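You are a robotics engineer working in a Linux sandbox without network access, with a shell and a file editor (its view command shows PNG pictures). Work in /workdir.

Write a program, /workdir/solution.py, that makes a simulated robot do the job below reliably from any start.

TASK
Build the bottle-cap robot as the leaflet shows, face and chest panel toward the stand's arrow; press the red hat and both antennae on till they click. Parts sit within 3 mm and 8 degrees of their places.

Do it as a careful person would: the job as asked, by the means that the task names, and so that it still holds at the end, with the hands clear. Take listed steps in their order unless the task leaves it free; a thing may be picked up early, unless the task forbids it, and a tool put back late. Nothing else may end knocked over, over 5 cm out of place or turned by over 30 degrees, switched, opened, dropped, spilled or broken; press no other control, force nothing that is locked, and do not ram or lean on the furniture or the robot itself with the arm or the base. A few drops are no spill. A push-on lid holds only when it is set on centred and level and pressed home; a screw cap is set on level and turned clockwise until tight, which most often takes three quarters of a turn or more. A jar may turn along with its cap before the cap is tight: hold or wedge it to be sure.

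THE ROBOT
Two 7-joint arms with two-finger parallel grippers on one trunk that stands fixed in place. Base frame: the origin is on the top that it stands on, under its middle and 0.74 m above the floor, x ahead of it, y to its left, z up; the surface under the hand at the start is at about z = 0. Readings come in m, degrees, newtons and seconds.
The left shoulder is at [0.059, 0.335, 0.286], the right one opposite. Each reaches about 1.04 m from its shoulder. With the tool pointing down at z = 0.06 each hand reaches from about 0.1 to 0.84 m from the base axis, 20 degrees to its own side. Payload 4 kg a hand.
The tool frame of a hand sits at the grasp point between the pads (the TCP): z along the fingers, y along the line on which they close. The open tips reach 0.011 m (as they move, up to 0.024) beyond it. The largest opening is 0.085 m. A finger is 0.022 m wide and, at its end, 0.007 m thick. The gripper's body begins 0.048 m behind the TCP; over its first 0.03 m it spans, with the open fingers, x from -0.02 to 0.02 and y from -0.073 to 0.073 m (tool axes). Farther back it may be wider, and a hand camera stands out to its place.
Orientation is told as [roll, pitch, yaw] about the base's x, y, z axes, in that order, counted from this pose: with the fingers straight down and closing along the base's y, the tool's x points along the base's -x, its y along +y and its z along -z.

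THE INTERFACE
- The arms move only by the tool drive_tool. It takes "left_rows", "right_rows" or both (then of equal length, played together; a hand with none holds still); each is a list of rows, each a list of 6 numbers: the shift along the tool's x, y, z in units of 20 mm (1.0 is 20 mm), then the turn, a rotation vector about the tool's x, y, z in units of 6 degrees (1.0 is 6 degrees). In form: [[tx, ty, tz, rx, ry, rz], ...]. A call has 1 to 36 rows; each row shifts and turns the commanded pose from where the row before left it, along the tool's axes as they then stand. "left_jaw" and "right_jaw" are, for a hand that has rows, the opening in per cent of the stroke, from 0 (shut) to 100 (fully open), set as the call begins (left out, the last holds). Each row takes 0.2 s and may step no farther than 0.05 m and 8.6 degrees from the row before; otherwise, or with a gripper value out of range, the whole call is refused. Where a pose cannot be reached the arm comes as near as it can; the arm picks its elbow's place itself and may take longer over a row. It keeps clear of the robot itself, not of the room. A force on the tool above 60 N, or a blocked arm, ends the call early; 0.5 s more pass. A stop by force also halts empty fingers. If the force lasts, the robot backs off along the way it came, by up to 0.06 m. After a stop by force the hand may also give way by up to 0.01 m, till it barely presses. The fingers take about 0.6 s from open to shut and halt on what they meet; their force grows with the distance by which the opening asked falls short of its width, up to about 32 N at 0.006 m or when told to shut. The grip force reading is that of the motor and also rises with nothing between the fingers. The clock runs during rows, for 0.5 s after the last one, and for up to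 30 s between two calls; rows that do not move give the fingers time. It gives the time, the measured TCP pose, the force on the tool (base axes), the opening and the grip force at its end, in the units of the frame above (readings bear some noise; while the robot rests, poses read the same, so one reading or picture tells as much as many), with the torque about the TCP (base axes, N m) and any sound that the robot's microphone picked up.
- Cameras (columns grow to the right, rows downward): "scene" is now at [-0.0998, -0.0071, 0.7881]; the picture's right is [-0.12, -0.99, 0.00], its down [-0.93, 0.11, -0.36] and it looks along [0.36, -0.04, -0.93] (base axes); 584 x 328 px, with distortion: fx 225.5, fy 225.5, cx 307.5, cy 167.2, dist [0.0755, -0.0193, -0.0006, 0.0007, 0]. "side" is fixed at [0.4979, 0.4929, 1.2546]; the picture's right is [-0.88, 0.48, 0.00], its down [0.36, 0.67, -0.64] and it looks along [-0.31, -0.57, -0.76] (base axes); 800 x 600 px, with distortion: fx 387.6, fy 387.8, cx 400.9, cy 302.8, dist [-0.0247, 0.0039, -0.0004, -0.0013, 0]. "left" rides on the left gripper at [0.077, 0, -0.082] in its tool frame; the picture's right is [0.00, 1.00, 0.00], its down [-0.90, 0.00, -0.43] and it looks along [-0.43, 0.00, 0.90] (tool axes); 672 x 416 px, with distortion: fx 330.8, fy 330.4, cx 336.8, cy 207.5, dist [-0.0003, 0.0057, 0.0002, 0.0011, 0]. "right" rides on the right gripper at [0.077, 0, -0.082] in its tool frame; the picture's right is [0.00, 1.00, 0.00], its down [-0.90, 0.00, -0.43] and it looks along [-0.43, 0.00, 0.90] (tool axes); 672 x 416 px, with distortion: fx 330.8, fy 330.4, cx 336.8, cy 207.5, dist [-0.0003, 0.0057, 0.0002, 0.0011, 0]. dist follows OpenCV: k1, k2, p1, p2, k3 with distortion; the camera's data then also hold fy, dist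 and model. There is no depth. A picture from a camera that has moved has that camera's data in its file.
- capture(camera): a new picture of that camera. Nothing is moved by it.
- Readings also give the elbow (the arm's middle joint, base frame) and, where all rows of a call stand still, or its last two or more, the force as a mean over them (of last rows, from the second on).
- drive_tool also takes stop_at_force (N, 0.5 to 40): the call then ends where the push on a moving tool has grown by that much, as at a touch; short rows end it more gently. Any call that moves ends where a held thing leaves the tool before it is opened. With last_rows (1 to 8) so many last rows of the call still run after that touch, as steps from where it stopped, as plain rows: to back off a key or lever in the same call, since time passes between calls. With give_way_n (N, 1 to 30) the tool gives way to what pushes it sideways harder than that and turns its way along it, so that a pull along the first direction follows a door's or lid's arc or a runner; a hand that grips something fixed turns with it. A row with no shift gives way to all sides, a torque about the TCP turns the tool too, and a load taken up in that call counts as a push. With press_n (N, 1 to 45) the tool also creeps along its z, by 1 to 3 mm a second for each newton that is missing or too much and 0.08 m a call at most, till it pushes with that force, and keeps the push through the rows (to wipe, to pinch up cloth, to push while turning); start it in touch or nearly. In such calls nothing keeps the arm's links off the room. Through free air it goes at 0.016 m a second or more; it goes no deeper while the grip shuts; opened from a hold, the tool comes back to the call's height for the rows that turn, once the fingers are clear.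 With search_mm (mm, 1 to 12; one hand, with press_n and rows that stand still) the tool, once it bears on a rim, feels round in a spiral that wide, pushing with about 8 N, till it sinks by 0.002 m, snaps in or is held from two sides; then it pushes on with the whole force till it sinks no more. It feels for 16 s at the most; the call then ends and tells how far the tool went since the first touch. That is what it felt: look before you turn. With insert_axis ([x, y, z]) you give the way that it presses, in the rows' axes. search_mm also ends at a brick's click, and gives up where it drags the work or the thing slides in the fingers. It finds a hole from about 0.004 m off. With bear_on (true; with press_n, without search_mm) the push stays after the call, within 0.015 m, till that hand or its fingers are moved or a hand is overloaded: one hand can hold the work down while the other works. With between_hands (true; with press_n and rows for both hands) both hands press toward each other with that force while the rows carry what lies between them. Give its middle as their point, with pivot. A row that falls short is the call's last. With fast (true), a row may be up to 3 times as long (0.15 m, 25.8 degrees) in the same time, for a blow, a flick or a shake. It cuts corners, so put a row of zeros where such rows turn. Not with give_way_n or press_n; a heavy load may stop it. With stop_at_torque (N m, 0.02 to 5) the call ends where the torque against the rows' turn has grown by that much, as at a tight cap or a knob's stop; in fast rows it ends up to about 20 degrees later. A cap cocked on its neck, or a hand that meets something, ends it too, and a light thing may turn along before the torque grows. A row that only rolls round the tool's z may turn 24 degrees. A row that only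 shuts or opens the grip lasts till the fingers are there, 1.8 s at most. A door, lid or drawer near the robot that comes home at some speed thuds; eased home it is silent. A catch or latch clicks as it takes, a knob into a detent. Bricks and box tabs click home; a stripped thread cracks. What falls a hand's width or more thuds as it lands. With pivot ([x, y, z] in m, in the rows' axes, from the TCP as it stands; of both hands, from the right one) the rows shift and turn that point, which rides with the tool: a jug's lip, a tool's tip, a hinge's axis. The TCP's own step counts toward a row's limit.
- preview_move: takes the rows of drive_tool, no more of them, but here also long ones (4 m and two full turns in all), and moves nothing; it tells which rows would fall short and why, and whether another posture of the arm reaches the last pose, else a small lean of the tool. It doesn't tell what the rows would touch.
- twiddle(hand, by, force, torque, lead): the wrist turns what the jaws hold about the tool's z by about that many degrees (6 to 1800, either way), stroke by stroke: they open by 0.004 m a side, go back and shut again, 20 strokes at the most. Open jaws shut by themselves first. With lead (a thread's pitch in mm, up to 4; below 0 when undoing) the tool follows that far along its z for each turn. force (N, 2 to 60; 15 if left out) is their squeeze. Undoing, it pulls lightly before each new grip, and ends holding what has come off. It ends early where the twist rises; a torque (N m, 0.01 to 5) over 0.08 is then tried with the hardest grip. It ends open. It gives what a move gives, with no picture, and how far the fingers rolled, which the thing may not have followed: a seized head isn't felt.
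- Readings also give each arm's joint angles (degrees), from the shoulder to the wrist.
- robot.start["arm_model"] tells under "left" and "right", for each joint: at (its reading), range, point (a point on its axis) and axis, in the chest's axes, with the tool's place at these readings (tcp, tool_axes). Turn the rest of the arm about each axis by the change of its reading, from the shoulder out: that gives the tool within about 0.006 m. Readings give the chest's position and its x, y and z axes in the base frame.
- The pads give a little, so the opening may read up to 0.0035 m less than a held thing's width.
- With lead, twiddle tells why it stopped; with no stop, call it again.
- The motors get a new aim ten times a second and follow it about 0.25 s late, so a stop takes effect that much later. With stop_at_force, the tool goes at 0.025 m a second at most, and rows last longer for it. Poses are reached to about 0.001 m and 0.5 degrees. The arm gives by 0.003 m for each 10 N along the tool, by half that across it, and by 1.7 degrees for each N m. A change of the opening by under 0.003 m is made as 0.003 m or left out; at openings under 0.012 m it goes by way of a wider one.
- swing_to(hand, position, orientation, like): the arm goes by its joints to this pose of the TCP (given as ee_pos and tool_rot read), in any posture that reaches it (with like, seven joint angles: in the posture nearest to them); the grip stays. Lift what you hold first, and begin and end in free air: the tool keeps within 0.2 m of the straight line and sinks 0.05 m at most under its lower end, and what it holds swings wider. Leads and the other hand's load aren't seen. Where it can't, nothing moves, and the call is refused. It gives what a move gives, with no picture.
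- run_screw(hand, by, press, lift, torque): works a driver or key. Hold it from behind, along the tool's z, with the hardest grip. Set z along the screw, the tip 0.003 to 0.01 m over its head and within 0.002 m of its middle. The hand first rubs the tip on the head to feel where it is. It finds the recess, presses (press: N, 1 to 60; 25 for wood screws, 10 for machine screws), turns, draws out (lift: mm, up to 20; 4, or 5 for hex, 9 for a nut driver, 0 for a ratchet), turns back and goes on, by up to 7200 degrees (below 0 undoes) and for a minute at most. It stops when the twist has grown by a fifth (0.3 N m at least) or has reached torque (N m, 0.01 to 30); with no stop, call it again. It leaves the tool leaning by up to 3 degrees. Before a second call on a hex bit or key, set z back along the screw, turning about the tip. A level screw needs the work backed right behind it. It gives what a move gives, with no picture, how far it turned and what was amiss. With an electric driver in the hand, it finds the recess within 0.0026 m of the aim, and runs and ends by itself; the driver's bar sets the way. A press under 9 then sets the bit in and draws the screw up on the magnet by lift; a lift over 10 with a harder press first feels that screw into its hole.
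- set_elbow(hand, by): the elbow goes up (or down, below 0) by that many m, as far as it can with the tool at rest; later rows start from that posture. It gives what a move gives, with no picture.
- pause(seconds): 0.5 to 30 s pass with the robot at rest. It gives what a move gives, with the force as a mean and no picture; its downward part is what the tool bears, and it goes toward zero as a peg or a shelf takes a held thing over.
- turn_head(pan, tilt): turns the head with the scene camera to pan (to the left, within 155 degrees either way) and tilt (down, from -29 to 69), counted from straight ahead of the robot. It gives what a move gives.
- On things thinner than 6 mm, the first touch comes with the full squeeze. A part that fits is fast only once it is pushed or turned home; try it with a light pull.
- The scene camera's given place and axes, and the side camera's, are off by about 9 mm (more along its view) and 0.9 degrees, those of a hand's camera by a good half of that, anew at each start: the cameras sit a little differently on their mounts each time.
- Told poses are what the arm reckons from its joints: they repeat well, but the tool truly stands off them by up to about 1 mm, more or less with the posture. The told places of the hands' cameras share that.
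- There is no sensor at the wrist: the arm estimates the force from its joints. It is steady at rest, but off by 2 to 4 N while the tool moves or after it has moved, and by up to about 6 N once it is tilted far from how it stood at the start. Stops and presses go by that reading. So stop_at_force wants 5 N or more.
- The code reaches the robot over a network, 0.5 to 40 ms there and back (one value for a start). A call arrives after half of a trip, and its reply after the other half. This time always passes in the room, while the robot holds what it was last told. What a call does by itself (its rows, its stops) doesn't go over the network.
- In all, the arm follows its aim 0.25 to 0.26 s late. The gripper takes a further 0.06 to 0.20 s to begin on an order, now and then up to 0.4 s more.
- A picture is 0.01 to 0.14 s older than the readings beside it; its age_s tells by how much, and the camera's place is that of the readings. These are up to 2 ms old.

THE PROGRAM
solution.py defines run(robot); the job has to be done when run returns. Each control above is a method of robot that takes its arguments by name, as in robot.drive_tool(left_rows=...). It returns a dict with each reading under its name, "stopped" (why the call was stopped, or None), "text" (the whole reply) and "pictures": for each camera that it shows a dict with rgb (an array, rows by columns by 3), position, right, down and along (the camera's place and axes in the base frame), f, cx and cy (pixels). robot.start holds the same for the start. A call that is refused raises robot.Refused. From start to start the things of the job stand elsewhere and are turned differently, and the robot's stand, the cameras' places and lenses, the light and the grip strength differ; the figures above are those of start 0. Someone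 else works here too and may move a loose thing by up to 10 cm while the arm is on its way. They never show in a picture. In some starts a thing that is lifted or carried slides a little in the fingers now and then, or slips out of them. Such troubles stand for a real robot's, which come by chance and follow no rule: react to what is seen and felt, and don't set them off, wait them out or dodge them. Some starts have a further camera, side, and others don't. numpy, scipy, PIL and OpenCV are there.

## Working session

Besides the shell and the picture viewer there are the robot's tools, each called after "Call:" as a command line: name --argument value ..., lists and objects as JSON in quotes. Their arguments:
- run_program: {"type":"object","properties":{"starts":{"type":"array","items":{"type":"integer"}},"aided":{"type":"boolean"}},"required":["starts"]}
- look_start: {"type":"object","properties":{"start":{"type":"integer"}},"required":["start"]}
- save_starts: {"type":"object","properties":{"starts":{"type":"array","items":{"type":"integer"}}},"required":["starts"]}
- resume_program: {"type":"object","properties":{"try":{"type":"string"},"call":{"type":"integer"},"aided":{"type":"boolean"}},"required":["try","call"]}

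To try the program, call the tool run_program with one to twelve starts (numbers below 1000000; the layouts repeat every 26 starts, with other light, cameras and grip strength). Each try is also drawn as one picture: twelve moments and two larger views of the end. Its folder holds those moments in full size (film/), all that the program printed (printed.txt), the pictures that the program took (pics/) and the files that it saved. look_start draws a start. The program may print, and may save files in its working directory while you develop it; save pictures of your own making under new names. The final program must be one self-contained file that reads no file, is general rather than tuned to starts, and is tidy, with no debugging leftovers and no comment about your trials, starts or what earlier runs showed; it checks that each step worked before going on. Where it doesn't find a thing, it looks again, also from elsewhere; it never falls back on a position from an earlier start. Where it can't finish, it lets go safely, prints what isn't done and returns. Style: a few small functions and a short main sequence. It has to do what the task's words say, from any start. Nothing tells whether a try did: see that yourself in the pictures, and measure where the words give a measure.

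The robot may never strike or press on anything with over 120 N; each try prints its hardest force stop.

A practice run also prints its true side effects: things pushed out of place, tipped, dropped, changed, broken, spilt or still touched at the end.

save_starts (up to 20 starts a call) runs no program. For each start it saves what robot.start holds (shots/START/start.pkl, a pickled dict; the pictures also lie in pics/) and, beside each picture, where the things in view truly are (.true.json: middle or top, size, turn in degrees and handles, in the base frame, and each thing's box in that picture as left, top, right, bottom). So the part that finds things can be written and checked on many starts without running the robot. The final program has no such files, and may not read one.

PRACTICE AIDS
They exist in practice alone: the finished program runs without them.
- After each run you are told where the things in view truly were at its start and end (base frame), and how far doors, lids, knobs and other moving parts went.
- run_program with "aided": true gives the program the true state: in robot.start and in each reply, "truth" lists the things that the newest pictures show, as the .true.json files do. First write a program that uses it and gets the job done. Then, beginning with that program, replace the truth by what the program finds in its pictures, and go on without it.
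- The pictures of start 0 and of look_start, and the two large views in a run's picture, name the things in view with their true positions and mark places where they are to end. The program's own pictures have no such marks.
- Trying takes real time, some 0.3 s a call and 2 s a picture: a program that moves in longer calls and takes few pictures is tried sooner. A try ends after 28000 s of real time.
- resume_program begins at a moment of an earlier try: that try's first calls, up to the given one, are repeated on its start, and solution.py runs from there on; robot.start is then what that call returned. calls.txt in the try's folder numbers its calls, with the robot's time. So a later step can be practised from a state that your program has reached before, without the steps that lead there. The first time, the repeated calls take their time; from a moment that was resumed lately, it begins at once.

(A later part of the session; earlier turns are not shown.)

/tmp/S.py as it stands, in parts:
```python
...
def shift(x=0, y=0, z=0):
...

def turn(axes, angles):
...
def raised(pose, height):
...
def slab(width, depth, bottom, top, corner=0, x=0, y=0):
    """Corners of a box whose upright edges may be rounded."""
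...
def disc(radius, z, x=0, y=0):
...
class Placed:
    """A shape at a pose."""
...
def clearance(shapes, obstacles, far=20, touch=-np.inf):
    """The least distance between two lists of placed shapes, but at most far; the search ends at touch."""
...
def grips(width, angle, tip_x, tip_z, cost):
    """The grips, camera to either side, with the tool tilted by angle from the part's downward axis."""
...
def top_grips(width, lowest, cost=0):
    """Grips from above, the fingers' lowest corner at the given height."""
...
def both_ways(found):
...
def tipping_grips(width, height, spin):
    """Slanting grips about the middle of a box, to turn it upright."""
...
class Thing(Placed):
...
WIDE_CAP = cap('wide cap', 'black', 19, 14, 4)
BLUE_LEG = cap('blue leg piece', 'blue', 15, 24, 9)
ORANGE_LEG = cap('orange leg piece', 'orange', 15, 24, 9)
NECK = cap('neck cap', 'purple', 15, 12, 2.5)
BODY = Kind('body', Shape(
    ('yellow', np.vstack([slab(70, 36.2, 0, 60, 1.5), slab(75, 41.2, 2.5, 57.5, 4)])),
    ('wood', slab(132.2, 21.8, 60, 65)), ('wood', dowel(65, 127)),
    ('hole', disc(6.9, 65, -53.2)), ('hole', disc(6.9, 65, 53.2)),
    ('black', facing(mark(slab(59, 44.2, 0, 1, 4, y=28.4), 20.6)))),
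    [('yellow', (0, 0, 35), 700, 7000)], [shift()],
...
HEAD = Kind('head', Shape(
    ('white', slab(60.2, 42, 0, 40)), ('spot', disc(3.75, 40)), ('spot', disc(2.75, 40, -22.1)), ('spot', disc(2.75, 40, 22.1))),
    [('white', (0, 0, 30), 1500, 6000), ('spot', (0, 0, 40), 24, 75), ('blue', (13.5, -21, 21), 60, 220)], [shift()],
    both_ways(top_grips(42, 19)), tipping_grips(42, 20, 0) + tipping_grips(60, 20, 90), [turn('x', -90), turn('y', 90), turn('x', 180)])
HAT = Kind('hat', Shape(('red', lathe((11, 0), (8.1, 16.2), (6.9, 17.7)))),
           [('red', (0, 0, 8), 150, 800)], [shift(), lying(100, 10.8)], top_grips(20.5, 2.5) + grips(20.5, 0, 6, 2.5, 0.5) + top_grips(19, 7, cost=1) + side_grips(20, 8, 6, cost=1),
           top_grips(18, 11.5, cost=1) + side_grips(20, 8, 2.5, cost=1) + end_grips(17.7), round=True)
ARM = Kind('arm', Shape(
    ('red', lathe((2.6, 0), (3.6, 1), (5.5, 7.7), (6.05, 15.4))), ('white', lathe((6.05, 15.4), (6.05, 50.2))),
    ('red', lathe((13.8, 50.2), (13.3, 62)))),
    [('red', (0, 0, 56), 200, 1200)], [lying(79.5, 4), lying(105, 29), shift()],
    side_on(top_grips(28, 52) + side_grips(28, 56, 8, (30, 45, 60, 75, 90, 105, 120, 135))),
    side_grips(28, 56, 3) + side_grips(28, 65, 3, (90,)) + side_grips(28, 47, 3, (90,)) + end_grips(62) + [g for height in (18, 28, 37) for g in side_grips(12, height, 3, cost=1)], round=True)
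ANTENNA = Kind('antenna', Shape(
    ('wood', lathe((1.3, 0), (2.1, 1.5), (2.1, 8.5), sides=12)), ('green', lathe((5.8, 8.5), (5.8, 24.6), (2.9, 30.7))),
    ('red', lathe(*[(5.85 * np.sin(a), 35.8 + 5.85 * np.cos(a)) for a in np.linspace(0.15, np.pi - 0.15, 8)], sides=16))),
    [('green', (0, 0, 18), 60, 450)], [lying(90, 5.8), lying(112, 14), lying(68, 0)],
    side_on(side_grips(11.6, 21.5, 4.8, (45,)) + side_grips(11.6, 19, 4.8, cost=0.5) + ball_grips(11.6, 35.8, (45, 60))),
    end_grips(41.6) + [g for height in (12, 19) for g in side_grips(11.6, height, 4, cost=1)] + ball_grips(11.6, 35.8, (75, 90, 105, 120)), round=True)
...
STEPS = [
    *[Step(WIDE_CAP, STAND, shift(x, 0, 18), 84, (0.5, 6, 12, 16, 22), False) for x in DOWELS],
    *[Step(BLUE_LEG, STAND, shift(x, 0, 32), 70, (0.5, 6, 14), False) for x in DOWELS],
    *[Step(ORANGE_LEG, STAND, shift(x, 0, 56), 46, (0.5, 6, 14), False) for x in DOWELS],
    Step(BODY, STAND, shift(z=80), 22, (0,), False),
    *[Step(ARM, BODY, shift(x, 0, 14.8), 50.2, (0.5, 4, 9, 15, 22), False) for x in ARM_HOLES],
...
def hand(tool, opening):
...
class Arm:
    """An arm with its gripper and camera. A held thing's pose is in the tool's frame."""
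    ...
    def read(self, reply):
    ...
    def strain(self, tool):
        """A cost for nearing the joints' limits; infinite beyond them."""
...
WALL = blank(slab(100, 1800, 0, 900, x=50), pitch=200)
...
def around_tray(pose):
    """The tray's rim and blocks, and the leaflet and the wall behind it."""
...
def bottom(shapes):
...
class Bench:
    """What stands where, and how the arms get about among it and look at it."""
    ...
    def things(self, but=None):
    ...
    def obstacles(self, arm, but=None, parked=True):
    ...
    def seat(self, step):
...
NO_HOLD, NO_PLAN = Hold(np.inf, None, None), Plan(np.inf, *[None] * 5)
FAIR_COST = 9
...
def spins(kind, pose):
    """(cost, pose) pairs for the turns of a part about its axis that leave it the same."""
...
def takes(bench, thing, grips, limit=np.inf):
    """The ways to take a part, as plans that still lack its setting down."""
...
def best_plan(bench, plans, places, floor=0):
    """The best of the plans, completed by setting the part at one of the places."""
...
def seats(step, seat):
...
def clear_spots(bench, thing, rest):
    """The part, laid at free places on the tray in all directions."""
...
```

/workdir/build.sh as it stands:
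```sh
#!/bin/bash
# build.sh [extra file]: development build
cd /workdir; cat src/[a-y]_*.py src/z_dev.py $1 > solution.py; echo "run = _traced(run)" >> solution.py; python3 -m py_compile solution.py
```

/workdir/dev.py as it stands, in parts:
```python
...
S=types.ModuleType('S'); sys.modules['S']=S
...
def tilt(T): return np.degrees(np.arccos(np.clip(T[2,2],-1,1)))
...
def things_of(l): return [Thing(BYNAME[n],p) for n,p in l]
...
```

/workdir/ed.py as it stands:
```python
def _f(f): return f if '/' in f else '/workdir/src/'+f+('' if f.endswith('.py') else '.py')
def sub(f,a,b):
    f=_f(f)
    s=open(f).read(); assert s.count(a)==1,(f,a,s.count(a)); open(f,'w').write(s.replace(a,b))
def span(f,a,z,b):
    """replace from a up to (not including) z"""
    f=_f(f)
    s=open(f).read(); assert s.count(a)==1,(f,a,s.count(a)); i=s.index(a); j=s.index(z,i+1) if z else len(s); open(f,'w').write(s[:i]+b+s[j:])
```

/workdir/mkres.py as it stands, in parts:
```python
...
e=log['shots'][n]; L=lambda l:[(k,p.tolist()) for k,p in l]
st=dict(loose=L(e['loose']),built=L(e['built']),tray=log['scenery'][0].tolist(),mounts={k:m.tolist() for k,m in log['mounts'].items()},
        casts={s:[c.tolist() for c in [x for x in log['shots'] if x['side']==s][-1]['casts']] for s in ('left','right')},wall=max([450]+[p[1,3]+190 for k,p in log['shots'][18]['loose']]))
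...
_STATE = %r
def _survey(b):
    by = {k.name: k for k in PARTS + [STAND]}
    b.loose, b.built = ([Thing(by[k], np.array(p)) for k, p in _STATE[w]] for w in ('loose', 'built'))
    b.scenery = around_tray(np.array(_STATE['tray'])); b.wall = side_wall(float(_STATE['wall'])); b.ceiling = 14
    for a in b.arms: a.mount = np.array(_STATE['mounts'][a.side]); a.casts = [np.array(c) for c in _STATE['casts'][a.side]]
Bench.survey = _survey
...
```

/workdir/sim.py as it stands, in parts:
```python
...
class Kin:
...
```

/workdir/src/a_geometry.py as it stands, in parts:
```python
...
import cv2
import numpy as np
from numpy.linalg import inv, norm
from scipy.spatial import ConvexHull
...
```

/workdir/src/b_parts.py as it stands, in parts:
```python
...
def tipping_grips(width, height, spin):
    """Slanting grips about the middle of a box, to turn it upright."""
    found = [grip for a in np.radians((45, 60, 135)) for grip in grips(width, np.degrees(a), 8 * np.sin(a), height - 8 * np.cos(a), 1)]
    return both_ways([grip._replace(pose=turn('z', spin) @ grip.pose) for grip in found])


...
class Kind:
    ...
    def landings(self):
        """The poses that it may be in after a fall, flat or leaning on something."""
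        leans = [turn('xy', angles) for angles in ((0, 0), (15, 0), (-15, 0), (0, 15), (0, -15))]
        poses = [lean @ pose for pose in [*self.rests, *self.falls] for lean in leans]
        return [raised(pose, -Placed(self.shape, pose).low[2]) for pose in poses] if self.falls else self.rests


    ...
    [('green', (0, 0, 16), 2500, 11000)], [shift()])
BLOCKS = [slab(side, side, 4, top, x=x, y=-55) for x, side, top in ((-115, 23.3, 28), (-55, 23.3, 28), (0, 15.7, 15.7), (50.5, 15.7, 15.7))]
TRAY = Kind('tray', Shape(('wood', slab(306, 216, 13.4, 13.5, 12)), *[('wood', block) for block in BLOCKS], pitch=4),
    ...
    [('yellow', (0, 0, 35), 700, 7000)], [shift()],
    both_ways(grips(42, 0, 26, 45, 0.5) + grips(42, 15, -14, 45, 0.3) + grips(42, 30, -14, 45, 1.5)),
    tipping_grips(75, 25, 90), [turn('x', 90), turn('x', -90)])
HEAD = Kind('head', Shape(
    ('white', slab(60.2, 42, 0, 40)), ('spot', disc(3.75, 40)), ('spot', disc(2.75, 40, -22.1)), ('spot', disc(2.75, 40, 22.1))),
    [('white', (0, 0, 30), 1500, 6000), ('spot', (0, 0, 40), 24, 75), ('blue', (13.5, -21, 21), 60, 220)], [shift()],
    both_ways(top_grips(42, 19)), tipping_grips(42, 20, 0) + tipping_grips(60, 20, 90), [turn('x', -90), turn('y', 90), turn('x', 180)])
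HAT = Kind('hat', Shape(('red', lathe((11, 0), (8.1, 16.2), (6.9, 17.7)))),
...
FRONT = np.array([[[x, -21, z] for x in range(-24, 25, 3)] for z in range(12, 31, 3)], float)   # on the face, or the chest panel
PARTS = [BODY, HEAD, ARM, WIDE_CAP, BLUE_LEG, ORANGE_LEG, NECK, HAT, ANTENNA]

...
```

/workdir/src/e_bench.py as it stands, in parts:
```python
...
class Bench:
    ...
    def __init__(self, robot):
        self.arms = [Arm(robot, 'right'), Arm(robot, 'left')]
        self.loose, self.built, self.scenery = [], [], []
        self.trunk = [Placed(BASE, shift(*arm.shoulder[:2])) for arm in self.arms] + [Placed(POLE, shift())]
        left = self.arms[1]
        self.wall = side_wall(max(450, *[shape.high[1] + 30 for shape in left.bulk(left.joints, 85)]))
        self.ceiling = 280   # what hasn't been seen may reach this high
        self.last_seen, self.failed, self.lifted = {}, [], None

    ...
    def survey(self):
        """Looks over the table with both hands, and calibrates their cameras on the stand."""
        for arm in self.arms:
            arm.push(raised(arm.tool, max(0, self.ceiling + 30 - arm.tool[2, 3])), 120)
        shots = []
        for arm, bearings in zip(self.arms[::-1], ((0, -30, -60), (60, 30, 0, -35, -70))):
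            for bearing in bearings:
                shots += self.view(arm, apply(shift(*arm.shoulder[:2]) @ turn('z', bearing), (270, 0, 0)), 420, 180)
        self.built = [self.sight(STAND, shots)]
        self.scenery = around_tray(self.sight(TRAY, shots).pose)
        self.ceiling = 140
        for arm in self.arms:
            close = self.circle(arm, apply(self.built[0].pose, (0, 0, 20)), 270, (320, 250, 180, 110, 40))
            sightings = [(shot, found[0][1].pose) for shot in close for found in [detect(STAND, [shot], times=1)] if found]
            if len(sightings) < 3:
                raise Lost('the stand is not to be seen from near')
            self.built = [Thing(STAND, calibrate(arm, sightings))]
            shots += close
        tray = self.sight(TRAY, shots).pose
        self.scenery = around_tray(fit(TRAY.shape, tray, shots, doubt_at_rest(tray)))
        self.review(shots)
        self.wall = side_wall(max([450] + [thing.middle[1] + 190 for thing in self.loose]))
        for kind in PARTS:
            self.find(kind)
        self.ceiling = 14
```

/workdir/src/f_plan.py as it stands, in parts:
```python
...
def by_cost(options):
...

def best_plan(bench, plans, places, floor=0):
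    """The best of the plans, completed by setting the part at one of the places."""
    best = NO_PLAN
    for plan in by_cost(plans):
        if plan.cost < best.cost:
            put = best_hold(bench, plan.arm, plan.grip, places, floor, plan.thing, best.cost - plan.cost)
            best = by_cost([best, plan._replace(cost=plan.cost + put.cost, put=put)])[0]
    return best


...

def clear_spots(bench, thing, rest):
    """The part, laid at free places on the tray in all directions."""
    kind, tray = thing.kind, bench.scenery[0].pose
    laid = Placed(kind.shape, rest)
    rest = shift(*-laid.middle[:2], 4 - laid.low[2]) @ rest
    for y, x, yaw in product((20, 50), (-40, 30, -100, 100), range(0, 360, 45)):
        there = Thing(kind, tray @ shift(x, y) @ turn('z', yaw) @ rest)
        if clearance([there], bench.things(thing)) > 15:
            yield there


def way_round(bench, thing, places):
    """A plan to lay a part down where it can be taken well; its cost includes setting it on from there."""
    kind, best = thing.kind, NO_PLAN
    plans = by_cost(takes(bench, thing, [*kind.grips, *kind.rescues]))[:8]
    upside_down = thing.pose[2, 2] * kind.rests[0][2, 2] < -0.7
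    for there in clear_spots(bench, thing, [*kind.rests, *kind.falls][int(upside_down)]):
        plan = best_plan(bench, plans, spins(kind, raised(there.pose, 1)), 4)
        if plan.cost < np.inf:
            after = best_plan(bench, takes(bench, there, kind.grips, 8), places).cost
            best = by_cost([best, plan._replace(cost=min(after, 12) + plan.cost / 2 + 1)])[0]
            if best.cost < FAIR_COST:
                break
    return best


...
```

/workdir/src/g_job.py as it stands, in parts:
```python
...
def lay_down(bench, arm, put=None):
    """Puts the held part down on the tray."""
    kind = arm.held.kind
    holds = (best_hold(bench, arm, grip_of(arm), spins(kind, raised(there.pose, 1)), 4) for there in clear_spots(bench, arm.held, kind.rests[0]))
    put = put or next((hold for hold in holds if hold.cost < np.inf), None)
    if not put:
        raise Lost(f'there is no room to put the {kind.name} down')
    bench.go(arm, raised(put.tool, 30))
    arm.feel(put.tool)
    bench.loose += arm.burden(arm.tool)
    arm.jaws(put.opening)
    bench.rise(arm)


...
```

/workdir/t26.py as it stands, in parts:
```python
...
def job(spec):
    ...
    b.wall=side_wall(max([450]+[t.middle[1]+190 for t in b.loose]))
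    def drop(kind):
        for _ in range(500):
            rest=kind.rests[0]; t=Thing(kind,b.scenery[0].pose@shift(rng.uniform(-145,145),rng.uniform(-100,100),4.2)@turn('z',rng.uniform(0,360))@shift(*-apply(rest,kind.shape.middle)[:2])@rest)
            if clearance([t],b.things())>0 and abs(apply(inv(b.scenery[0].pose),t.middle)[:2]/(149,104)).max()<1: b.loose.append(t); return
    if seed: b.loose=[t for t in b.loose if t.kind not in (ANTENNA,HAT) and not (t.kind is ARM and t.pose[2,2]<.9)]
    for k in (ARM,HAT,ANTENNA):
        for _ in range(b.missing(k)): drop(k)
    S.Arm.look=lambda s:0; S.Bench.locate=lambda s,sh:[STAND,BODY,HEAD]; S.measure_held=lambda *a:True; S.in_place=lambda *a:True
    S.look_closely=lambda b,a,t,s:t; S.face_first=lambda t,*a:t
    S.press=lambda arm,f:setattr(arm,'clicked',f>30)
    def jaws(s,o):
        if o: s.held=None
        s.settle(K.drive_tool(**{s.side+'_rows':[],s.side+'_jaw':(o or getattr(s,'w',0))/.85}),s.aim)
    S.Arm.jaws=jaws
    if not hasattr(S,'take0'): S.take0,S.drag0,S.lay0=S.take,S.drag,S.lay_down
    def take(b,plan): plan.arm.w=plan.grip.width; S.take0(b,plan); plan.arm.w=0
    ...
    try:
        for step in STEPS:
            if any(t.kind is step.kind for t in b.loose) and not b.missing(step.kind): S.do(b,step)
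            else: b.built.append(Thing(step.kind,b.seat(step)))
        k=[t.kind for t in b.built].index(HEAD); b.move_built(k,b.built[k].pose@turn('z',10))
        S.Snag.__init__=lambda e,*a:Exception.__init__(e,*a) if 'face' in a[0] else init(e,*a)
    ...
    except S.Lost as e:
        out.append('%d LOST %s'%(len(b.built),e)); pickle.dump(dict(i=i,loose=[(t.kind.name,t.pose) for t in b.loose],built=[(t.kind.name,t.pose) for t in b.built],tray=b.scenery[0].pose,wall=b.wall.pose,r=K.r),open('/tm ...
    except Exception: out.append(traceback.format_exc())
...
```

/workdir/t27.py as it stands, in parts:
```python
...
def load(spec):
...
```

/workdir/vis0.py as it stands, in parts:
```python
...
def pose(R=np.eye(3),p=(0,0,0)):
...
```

View /workdir/v/a.png

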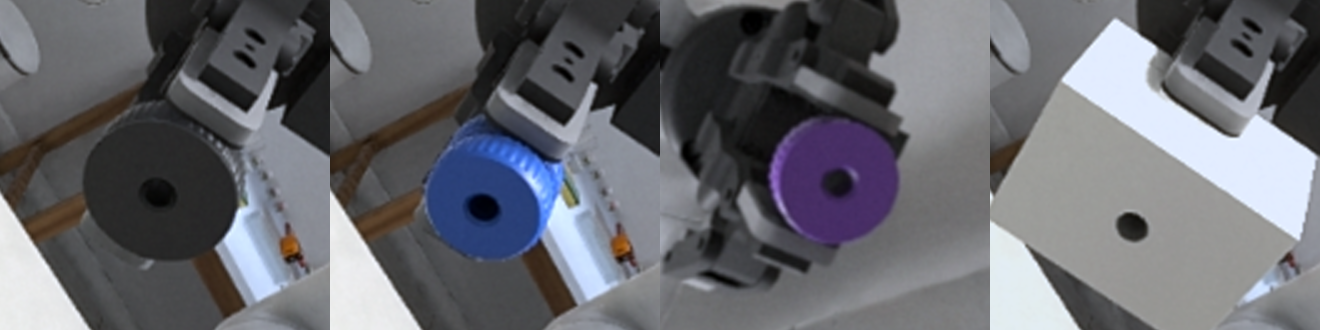

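```bash
cd /workdir && python3 - <<'EOF'
from ed import *
sub('b_parts', "for pose in poses] if self.falls else self.rests", "for pose in poses] if self.rests[0][2, 2] > 0.9 else self.rests")
sub('b_parts', "height - 8 * np.cos(a), 1)]", "height - 8 * np.cos(a), 6)]")
sub('b_parts', "grips(42, 30, -14, 45, 1.5)),\n    tipping_grips(75, 25, 90), [turn('x', 90), turn('x', -90)])", "grips(42, 30, -14, 45, 1.5)) + tipping_grips(75, 25, 90),\n    falls=[turn('x', 90), turn('x', -90)])")
sub('b_parts', "both_ways(top_grips(42, 19)), tipping_grips(42, 20, 0) + tipping_grips(60, 20, 90), [turn('x', -90), turn('y', 90), turn('x', 180)])", "both_ways(top_grips(42, 19)) + tipping_grips(42, 20, 0) + tipping_grips(60, 20, 90), falls=[turn('x', -90), turn('y', 90), turn('x', 180)])")
sub('b_parts', "('white', slab(60.2, 42, 0, 40)), ('spot', disc(3.75, 40)), (", "('white', slab(60.2, 42, 0, 40)), ('spot', disc(4, 0) * (1, 1, -1)),\n    ('spot', disc(3.75, 40)), (")
sub('f_plan', "    for y, x, yaw in product((20, 50), (-40, 30, -100, 100), range(0, 360, 45)):\n        there = Thing(kind, tray @ shift(x, y) @ turn('z', yaw) @ rest)\n        if clearance([there], bench.things(thing)) > 15:\n            yield there\n",
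'''    places = [*product((20, 50), (-40, 30, -100, 100)), *product((35, 65, 5), (0, -70, 65))]
    spots = (Thing(kind, tray @ shift(x, y) @ turn('z', yaw) @ rest) for (y, x), yaw in product(places, range(0, 360, 45)))
    return islice((there for there in spots if clearance([there], bench.things(thing)) > 15), 64)
''')
sub('./t26.py', "    S.Arm.look=lambda s:0;", '''    if seed>=100:
        for k in (BODY,HEAD,WIDE_CAP,BLUE_LEG,NECK):
            for t0 in [t for t in b.loose if t.kind is k][:1]:
                b.loose.remove(t0); rest=[*k.rests[1:],*k.falls][rng.integers(len(k.rests)-1+len(k.falls))]; P=Placed(k.shape,rest); rest=shift(*-P.middle[:2],4-P.low[2])@rest
                if k is HEAD and rng.random()<.5: rest=rest@turn('z',180)
                for _ in range(999):
                    t=Thing(k,shift(*t0.middle[:2]+rng.normal(0,35,2))@turn('z',rng.uniform(0,360))@rest)
                    if clearance([t],b.things())>0: break
                b.loose.append(t)
    S.Arm.look=lambda s:0;''')
EOF
./build.sh; export OMP_NUM_THREADS=1; python3 t34.py | tail -30 | cut -c1-150; timeout 500 python3 t26.py 0:100 1:101 2:102 8:103 10:104 18:105 23:106 24:107
```

```text
orange leg piece [np.float64(0.0), np.float64(-0.1)] 
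neck cap [np.float64(0.0), np.float64(-0.1)] 
hat [np.float64(0.0), np.float64(-0.1)] 
antenna [np.float64(-0.0), np.float64(-5.2), np.float64(-2.2)] 
(108, 109, 110) 34.2s
   5.8 [ 373.98 -553.45   28.08] [ 0.01 -0.95  0.32] [ 0.95 -0.01  0.32]
   5.4 [ 373.99 -553.46   28.1 ] [-0.01 -0.95 -0.32] [-0.95  0.01 -0.32]
   3.9 [ 374.   -553.5    28.93] [0.01 0.34 0.94] [-0.34  0.02  0.94]
   3.9 [ 374.   -553.51   28.93] [-0.01 -0.34  0.94] [-0.34  0.02  0.94]
face [-0.32  0.01  0.95]
(111, 112, 113) 30.6s
   4.8 [ 375.49 -553.22   28.32] [-0.   -0.95  0.32] [ 0.95 -0.02  0.32]
   4.5 [ 375.44 -553.2    28.27] [ 0.   -0.95 -0.32] [-0.95  0.02 -0.32]
   2.9 [ 375.37 -553.25   28.19] [-0.01  0.34 -0.94] [ 0.34 -0.02 -0.94]
   2.9 [ 375.45 -553.28   28.4 ] [ 0.   -0.34 -0.94] [ 0.34 -0.01 -0.94]
   2.4 [ 375.38 -553.26   28.13] [0.01 0.34 0.94] [-0.34  0.02  0.94]
face [-0.32  0.    0.95]
(114, 115, 116) 14.3s
   5.9 [ 373.82 -551.68   28.  ] [-0.01 -0.94  0.33] [ 0.94 -0.03  0.33]
   5.6 [ 373.82 -551.69   28.01] [ 0.01 -0.94 -0.33] [-0.94  0.03 -0.33]
   4.3 [ 374.43 -551.9    29.66] [-0.   -0.36 -0.93] [ 0.36 -0.01 -0.93]
   4.3 [ 374.43 -551.9    29.68] [ 0.    0.36 -0.93] [ 0.36 -0.01 -0.93]
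face [-0.33  0.    0.94]
(117, 118, 119) 25.3s
   5.2 [ 373.62 -555.12   29.  ] [ 0.01 -0.95  0.3 ] [ 0.95 -0.02  0.3 ]
   4.0 [ 373.13 -555.14   28.93] [-0.01 -0.96 -0.27] [-0.96  0.02 -0.27]
   2.6 [ 373.89 -555.17   29.46] [-0.01  0.3  -0.95] [ 0.3  -0.02 -0.95]
   2.6 [ 373.91 -555.17   29.49] [ 0.01 -0.3  -0.95] [ 0.3  -0.02 -0.95]
   1.7 [ 373.94 -555.17   29.52] [-0.01 -0.3   0.95] [-0.3   0.02  0.95]
face [-0.3   0.01  0.95]
0:100 t=547 cpu=10 7 drag x6; 7 LOST the body does not come to lie well
1:101 t=823 cpu=12 7 lay; 9 lay; 11 lay
2:102 t=490 cpu=13 7 drag x6; 7 LOST the body does not come to lie well
8:103 t=442 cpu=10 7 drag x6; 7 LOST the body does not come to lie well
10:104 t=857 cpu=46 7 drag; 9 lay; 11 lay; 13 lay; 14 lay
18:105 t=748 cpu=20 7 drag; 11 lay; 13 lay; 14 drag; 14 LOST the antenna lies where the fingers cannot get at it
23:106 t=446 cpu=8 7 drag x6; 7 LOST the body does not come to lie well
24:107 t=559 cpu=15 7 drag x6; 7 LOST the body does not come to lie well
```

```bash
cd /workdir && cat t27.py | head -20; cat > t37.py <<'EOF'
from sim import *
for spec in sys.argv[1:]:
    d=pickle.load(open('/tmp/lost_%s.pkl'%spec,'rb')); K=Kin(d['i']); K.r=d['r']; b=Bench(K); b.loose,b.built=things_of(d['loose']),things_of(d['built']); b.scenery=around_tray(d['tray']); b.wall=Placed(WALL,d['wall']); b.ceiling=14
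    t=[t for t in b.loose if t.kind is BODY][0]; print(spec,t.middle,t.pose[2,:3],t.pose[:3,2],t.low[2])
    ob=b.obstacles(b.arms[0],t); nm=[getattr(getattr(o,'kind',None),'name','fix%d'%i) for i,o in enumerate(ob)]
    for g in BODY.grips[12:]:
        tool=t.pose@g.pose
        if tool[2,2]<0:
            h=hand(tool,79); c=[clearance(h,[o],6) for o in ob]
            print('  tilt %.0f bottom %.1f'%(np.degrees(np.arccos(-tool[2,2])),bottom(h)),[round(max(a.strain(raised(tool,l)) for l in (0,40,90)),1) for a in b.arms],[(n,round(x)) for n,x in zip(nm,c) if x<1])
    P=takes(b,t,BODY.grips); print('  takes',len(P),'spots',len(list(clear_spots(b,t,shift()))),'direct',best_plan(b,P,seats(STEPS[6],b.seat(STEPS[6]))).cost)
EOF
python3 t37.py 0:100 2:102 8:103 23:106 24:107 | sed 's/np.float64//g'
```

```text
from sim import *
def load(spec):
    d=pickle.load(open('/tmp/lost_%s.pkl'%spec,'rb')); K=Kin(d['i']); b=Bench(K); b.loose=things_of(d['loose']); b.built=things_of(d['built']); b.scenery=around_tray(d['tray']); b.wall=Placed(WALL,d['wall']); b.ceiling=14
    for a in b.arms: a.read(d['r'])
    return b
if __name__=='__main__':
  for spec in sys.argv[1:]:
    b=load(spec); step=STEPS[len(b.built)-1]; places=seats(step,b.seat(step))
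    print(spec,step.kind.name,'seat',brief(b.seat(step)),'stand',brief(b.built[0].pose),'tray',brief(b.scenery[0].pose))
    for g in step.kind.grips:
        hs=[best_hold(b,a,g,places,0) for a in b.arms]
        if min(h.cost for h in hs)<np.inf: print('   grip tilt %.0f cam %.2f cost %.1f'%(180-tilt(g.pose),g.pose[2,0],g.cost),'put',['%.1f'%h.cost for h in hs],[a.solve(h.tool).round() if h.tool is not None else None for a,h in zip(b.arms,hs)])
0:100 [ 319.13 -222.14   24.65] [ 0. -1.  0.] [0.6 0.8 0. ] 4.0
  tilt 45 bottom 9.0 [(0.1), (0.3)] [('fix14', -3), ('fix15', -4)]
  tilt 45 bottom 12.2 [inf, (0.3)] []
  tilt 30 bottom 13.4 [(0.1), (0.2)] []
  tilt 30 bottom 13.4 [inf, (0.2)] []
  tilt 45 bottom 12.2 [inf, inf] [('head', -19)]
  tilt 45 bottom 9.0 [inf, inf] [('head', -19), ('fix14', -5)]
  takes 3 spots 4 direct inf
2:102 [ 398.15 -359.75   24.65] [0. 1. 0.] [0.98 0.2  0.  ] 4.0
  tilt 45 bottom 9.1 [(0.0), inf] [('fix15', -67)]
  tilt 45 bottom 12.3 [inf, inf] [('fix15', -67)]
  tilt 30 bottom 13.5 [(0.0), inf] [('fix15', -20)]
  tilt 30 bottom 13.5 [inf, inf] [('fix15', 1)]
  tilt 45 bottom 12.3 [inf, inf] [('arm', -2), ('fix17', -6)]
  tilt 45 bottom 9.1 [inf, inf] [('arm', -2), ('fix14', -1), ('fix17', -6)]
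  takes 0 spots 8 direct inf
8:103 [ 366.07 -335.57   24.65] [ 0. -1.  0.] [-0.72  0.69  0.  ] 4.0
  tilt 45 bottom 9.0 [inf, (0.5)] [('fix14', -3)]
  tilt 45 bottom 12.2 [inf, (0.5)] []
  tilt 30 bottom 13.4 [inf, (0.1)] []
  tilt 30 bottom 13.4 [inf, (0.1)] []
  tilt 45 bottom 12.2 [(1.0), inf] [('fix15', -45)]
  tilt 45 bottom 9.0 [(0.1), inf] [('fix15', -56)]
  takes 3 spots 0 direct inf
23:106 [ 299.68 -455.18   24.65] [0. 1. 0.] [-0.84  0.54  0.  ] 4.0
  tilt 45 bottom 9.1 [inf, (0.3)] [('arm', -8), ('fix14', -12), ('fix17', -43)]
  tilt 45 bottom 12.3 [inf, (0.3)] [('fix17', -43)]
  tilt 30 bottom 13.5 [inf, inf] [('head', 0)]
  tilt 30 bottom 13.5 [inf, inf] [('head', 0)]
  tilt 45 bottom 12.3 [inf, inf] [('head', -12), ('fix15', -62)]
  tilt 45 bottom 9.1 [(0.0), inf] [('head', -12), ('fix15', -67)]
  takes 0 spots 7 direct inf
24:107 [ 306.3  -194.77   24.65] [ 0. -1.  0.] [0.02 1.   0.  ] 4.0
  tilt 45 bottom 9.0 [(0.2), inf] [('fix14', 0)]
  tilt 45 bottom 12.2 [inf, inf] []
  tilt 30 bottom 13.4 [(0.2), (0.5)] []
  tilt 30 bottom 13.4 [(0.8), (0.5)] []
  tilt 45 bottom 12.2 [inf, inf] [('head', -2)]
  tilt 45 bottom 9.0 [(0.9), inf] [('head', -9)]
  takes 4 spots 22 direct inf
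```

```bash
cd /workdir && python3 - <<'EOF'
from ed import *
sub('b_parts', "np.radians((45, 60, 135))", "np.radians((45, 52, 60, 75, 90, 135))")
span('f_plan', "    plans = by_cost(takes(bench, thing, [*kind.grips, *kind.rescues]))[:8]", "        plan = best_plan(bench, plans, spins", '''    plans = by_cost(takes(bench, thing, [*kind.grips, *kind.rescues]))[:8]
    for there in (there for rest in [kind.rests[0], *kind.falls[:3]] if best.cost == np.inf for there in clear_spots(bench, thing, rest)):
''')
sub('f_plan', "bench.things(thing)) > 15), 64)", "bench.things(thing)) > (15 if kind.round else 5)), 64)")
EOF
sed -n '/^def way_round/,/^def way_out/p' src/f_plan.py; export OMP_NUM_THREADS=1;  timeout 560 python3 t26.py 0:100 2:102 8:103 23:106 24:107 3:108 5:109 6:110 7:111 9:112
```

```text
def way_round(bench, thing, places):
    """A plan to lay a part down where it can be taken well; its cost includes setting it on from there."""
    kind, best = thing.kind, NO_PLAN
    plans = by_cost(takes(bench, thing, [*kind.grips, *kind.rescues]))[:8]
    for there in (there for rest in [kind.rests[0], *kind.falls[:3]] if best.cost == np.inf for there in clear_spots(bench, thing, rest)):
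        plan = best_plan(bench, plans, spins(kind, raised(there.pose, 1)), 4)
        if plan.cost < np.inf:
            after = best_plan(bench, takes(bench, there, kind.grips, 8), places).cost
            best = by_cost([best, plan._replace(cost=min(after, 12) + plan.cost / 2 + 1)])[0]
            if best.cost < FAIR_COST:
                break
    return best


def way_out(bench, thing):
0:100 t=869 cpu=13 7 drag; 7 lay; 11 lay
2:102 t=532 cpu=8 7 lay x6; 7 LOST the body does not come to lie well
8:103 t=432 cpu=13 7 drag x6; 7 LOST the body does not come to lie well
23:106 t=442 cpu=10 7 drag x6; 7 LOST the body does not come to lie well
24:107 t=562 cpu=11 7 drag; 7 lay x5; 7 LOST the body does not come to lie well
3:108 t=416 cpu=13 7 drag x6; 7 LOST the body does not come to lie well
5:109 t=1009 cpu=69 4 drag x5; 14 drag; 14 lay
6:110 t=479 cpu=7 7 lay x6; 7 LOST the body does not come to lie well
7:111 t=515 cpu=8 7 lay x6; 7 LOST the body does not come to lie well
9:112 t=1011 cpu=40 7 drag; 11 lay x2; 13 lay; 14 drag; 14 lay x2
```

```bash
cd /workdir && cat > t37.py <<'EOF'
from t27 import *
from collections import Counter
for spec in sys.argv[1:]:
    b=load(spec); t=[t for t in b.loose if t.kind is BODY][0]; print(spec,t.middle,t.pose[2,:3],t.pose[:3,2],'tray',b.scenery[0].pose[:2,3])
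    P=takes(b,t,BODY.grips); sp=list(clear_spots(b,t,shift())); print('  takes',[(p.arm.side[0],round(tilt(p.grip.pose)),round(p.grip.pose[2,0],1)) for p in P],'spots',len(sp))
    for p in P[:5]:
        why=Counter(); ob=b.obstacles(p.arm,t); nm=[getattr(getattr(o,'kind',None),'name','fix%d'%(i-len(ob))) for i,o in enumerate(ob)]
        for s in sp:
            tool=raised(s.pose,1)@p.grip.pose; h=hand(tool,79)
            if bottom(h)<4.3: why['floor']+=1
            elif max(p.arm.strain(raised(tool,l)) for l in (0,40,90))==np.inf: why['strain']+=1
            else: why[next((n for n,o in zip(nm,ob) if clearance(h,[o],6)<.5),'ok')]+=1
        print('     ',dict(why))
EOF
python3 t37.py 2:102 8:103 24:107 6:110 7:111 | sed 's/np.float64//g'
```

```text
2:102 [ 353.05 -374.5    25.65] [0. 1. 0.] [-0.71 -0.71  0.  ] tray [ 333.05 -414.5 ]
  takes [('r', 105, (1.0)), ('r', 105, (-1.0)), ('r', 90, (1.0)), ('r', 90, (-1.0))] spots 26
      {'floor': 26}
      {'floor': 26}
      {'floor': 26}
      {'floor': 26}
8:103 [ 369.54 -335.57   24.65] [ 0. -1.  0.] [-0.72  0.69  0.  ] tray [ 341.13 -425.34]
  takes [('l', 135, (-0.7)), ('l', 128, (0.8)), ('l', 128, (-0.8)), ('l', 120, (0.9)), ('l', 120, (-0.9)), ('r', 105, (1.0)), ('l', 105, (1.0)), ('r', 105, (-1.0)), ('l', 105, (-1.0)), ('r', 90, (1.0)), ('r', 90, (-1.0))] spots 24
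      {'strain': 15, 'stand': 2, 'arm': 2, 'fix-11': 1, 'ok': 1, 'fix-9': 1, 'fix-12': 2}
      {'strain': 18, 'fix-11': 2, 'arm': 2, 'head': 1, 'fix-9': 1}
      {'floor': 24}
      {'strain': 17, 'fix-11': 2, 'arm': 4, 'head': 1}
      {'floor': 24}
24:107 [ 318.05 -194.5    25.65] [ 0. -1. -0.] [-1.  0. -0.] tray [ 283.05 -264.5 ]
  takes [('l', 128, (-0.8)), ('l', 120, (0.9)), ('l', 120, (-0.9)), ('r', 105, (1.0)), ('l', 105, (1.0)), ('r', 105, (-1.0)), ('l', 105, (-1.0)), ('r', 90, (1.0)), ('l', 90, (1.0))] spots 46
      {'floor': 46}
      {'arm': 16, 'strain': 24, 'fix-11': 5, 'fix-12': 1}
      {'floor': 46}
      {'floor': 46}
      {'floor': 46}
6:110 [ 310.96 -442.36   25.65] [-0.  1.  0.] [-0.78 -0.63  0.  ] tray [ 286.89 -480.05]
  takes [('r', 105, (1.0)), ('r', 105, (-1.0)), ('r', 90, (1.0)), ('r', 90, (-1.0))] spots 20
      {'floor': 20}
      {'floor': 20}
      {'floor': 20}
      {'floor': 20}
7:111 [ 338.92 -249.53   25.65] [0. 1. 0.] [ 1.   -0.05  0.  ] tray [ 286.9  -286.85]
  takes [('r', 105, (1.0)), ('l', 105, (1.0)), ('l', 105, (-1.0)), ('r', 90, (1.0)), ('l', 90, (1.0)), ('r', 90, (-1.0)), ('l', 90, (-1.0))] spots 62
      {'floor': 62}
      {'floor': 62}
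      {'floor': 62}
      {'floor': 62}
      {'floor': 62}
```

```bash
cd /workdir && python3 - <<'EOF'
from ed import *
sub('b_parts', "height - 8 * np.cos(a), 6)]", "height - 8 * np.cos(a), 0)]")
sub('b_parts', "np.radians((45, 52, 60, 75, 90, 135))", "np.radians((45, 60, 75, 90, 135))")
sub('b_parts', "grips(42, 30, -14, 45, 1.5)) + tipping_grips(75, 25, 90),\n    falls=[turn('x', 90), turn('x', -90)])", "grips(42, 30, -14, 45, 1.5)),\n    tipping_grips(75, 25, 90), [turn('x', 90), turn('x', -90)])")
sub('b_parts', "both_ways(top_grips(42, 19)) + tipping_grips(42, 20, 0) + tipping_grips(60, 20, 90), falls=[", "both_ways(top_grips(42, 19)), tipping_grips(42, 20, 0) + tipping_grips(60, 20, 90), [")
span('f_plan', "def clear_spots", "def way_out", '''def clear_spots(bench, thing, rests):
    """The part, laid at free places on the two trays in all directions."""
    places = [bench.scenery[0].pose @ shift(x, y) for y, x in product((20, 50), (-40, 30, -100, 100))]
    places += [shift(*bench.cap_tray + (0, y)) for y in (0, -40)]
    for place, laid, yaw in product(places, [Placed(thing.shape, rest) for rest in rests], range(0, 360, 45)):
        there = Thing(thing.kind, place @ turn('z', yaw) @ shift(*-laid.middle[:2], TRAY_FLOOR - laid.low[2]) @ laid.pose)
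        if clearance([there], bench.things(thing)) > 15:
            yield there


def best_stop(bench, plans, stops, grips, places):
    """The best of the plans to lay a part down at one of the stops; its cost includes going on from there to the places."""
    best = NO_PLAN
    for there in stops:
        plan = best_plan(bench, plans, spins(there.kind, raised(there.pose, 1)))
        if plan.cost < np.inf:
            after = best_plan(bench, takes(bench, there, grips, 8), places).cost
            best = by_cost([best, plan._replace(cost=min(after, 12) + plan.cost / 2 + 1)])[0]
            if best.cost < FAIR_COST:
                break
    return best


def way_round(bench, thing, places):
    """A plan to lay a part down where it can be taken well, or at least where it can be stood up."""
    kind, stops = thing.kind, list(clear_spots(bench, thing, thing.kind.rests[:1]))
    plans = by_cost(takes(bench, thing, [*kind.grips, *kind.rescues]))[:8]
    best = best_stop(bench, plans, stops, kind.grips, places)
    if best.cost < np.inf:
        return best
    return best_stop(bench, plans, clear_spots(bench, thing, kind.falls), kind.rescues, [(0, raised(there.pose, 1)) for there in stops])


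''')
sub('f_plan', "def best_plan(bench, plans, places, floor=0):", "def best_plan(bench, plans, places):")
sub('f_plan', "plan.grip, places, floor, plan.thing,", "plan.grip, places, TRAY_FLOOR, plan.thing,")
sub('b_parts', "BLOCKS = [slab(side, side, 4, top,", "TRAY_FLOOR = 4\nBLOCKS = [slab(side, side, TRAY_FLOOR, top,")
sub('g_job', "raised(there.pose, 1)), 4) for there in clear_spots(bench, arm.held, kind.rests[0]))", "raised(there.pose, 1)), TRAY_FLOOR)\n             for there in clear_spots(bench, arm.held, [kind.rests[0], *kind.falls]))")
sub('e_bench', "        self.ceiling = 14\n", "        self.cap_tray = np.mean([thing.middle[:2] for thing in self.loose if thing.kind in CAPS], axis=0)\n        self.ceiling = 14\n")
sub('e_bench', "self.last_seen, self.failed, self.lifted = {}, [], None", "self.last_seen, self.failed, self.lifted, self.cap_tray = {}, [], None, None")
sub('b_parts', "PARTS = [BODY, HEAD, ARM, WIDE_CAP, BLUE_LEG, ORANGE_LEG, NECK, HAT, ANTENNA]", "CAPS = [WIDE_CAP, BLUE_LEG, ORANGE_LEG, NECK]\nPARTS = [BODY, HEAD, ARM, *CAPS, HAT, ANTENNA]")
sub('./t26.py', "    def drop(kind):", "    b.cap_tray=np.mean([t.middle[:2] for t in b.loose if t.kind in CAPS] or [(270,90)],axis=0)\n    def drop(kind):")
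sub('./t26.py', "tray=b.scenery[0].pose,wall=b.wall.pose,r=K.r),open('/tmp/lost_%s", "tray=b.scenery[0].pose,wall=b.wall.pose,r=K.r,ct=b.cap_tray),open('/tmp/lost_%s")
sub('./t27.py', "    for a in b.arms: a.read(d['r'])", "    b.cap_tray=d['ct']\n    for a in b.arms: a.read(d['r'])")
sub('./mkres.py', "b.ceiling = 14\n", "b.ceiling = 14; b.cap_tray = np.array(_STATE['ct'])\n")
sub('./mkres.py', "st=dict(loose=", "import numpy as np\nst=dict(ct=np.mean([p[:2,3] for k,p in log['shots'][19]['loose'] if 'cap' in k or 'leg' in k],axis=0).tolist(),loose=")
EOF
export OMP_NUM_THREADS=1;  timeout 560 python3 t26.py 0:100 2:102 8:103 23:106 24:107 3:108 5:109 6:110 7:111 9:112
```

```text
0:100 t=865 cpu=15 7 drag; 7 lay; 7 SNAG the right arm has no free way x2; 11 lay
2:102 t=936 cpu=13 7 lay x2; 11 lay x2
8:103 t=958 cpu=28 7 lay; 11 lay x2; 14 drag; 14 lay
23:106 t=374 cpu=11 7 drag; 7 lay x2; 7 SNAG the right arm has no free way x8; 7 LOST the right arm has no free way
24:107 t=874 cpu=22 7 drag; 7 lay x2; 10 drag; 11 drag; 11 lay x5; 11 LOST the head does not come to lie well
3:108 t=1021 cpu=54 7 lay; 9 lay; 11 lay x3; 13 lay; 14 lay
5:109 t=1138 cpu=74 4 drag x5; 7 lay; 7 SNAG the right arm has no free way; 11 lay x2; 14 drag; 14 lay
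6:110 t=946 cpu=27 7 lay; 11 lay x2; 14 lay
7:111 t=1053 cpu=89 7 lay x2; 9 lay; 11 lay; 13 lay; 14 lay
9:112 t=1054 cpu=46 7 drag; 7 lay; 11 lay x2; 13 lay; 14 drag; 14 lay
```

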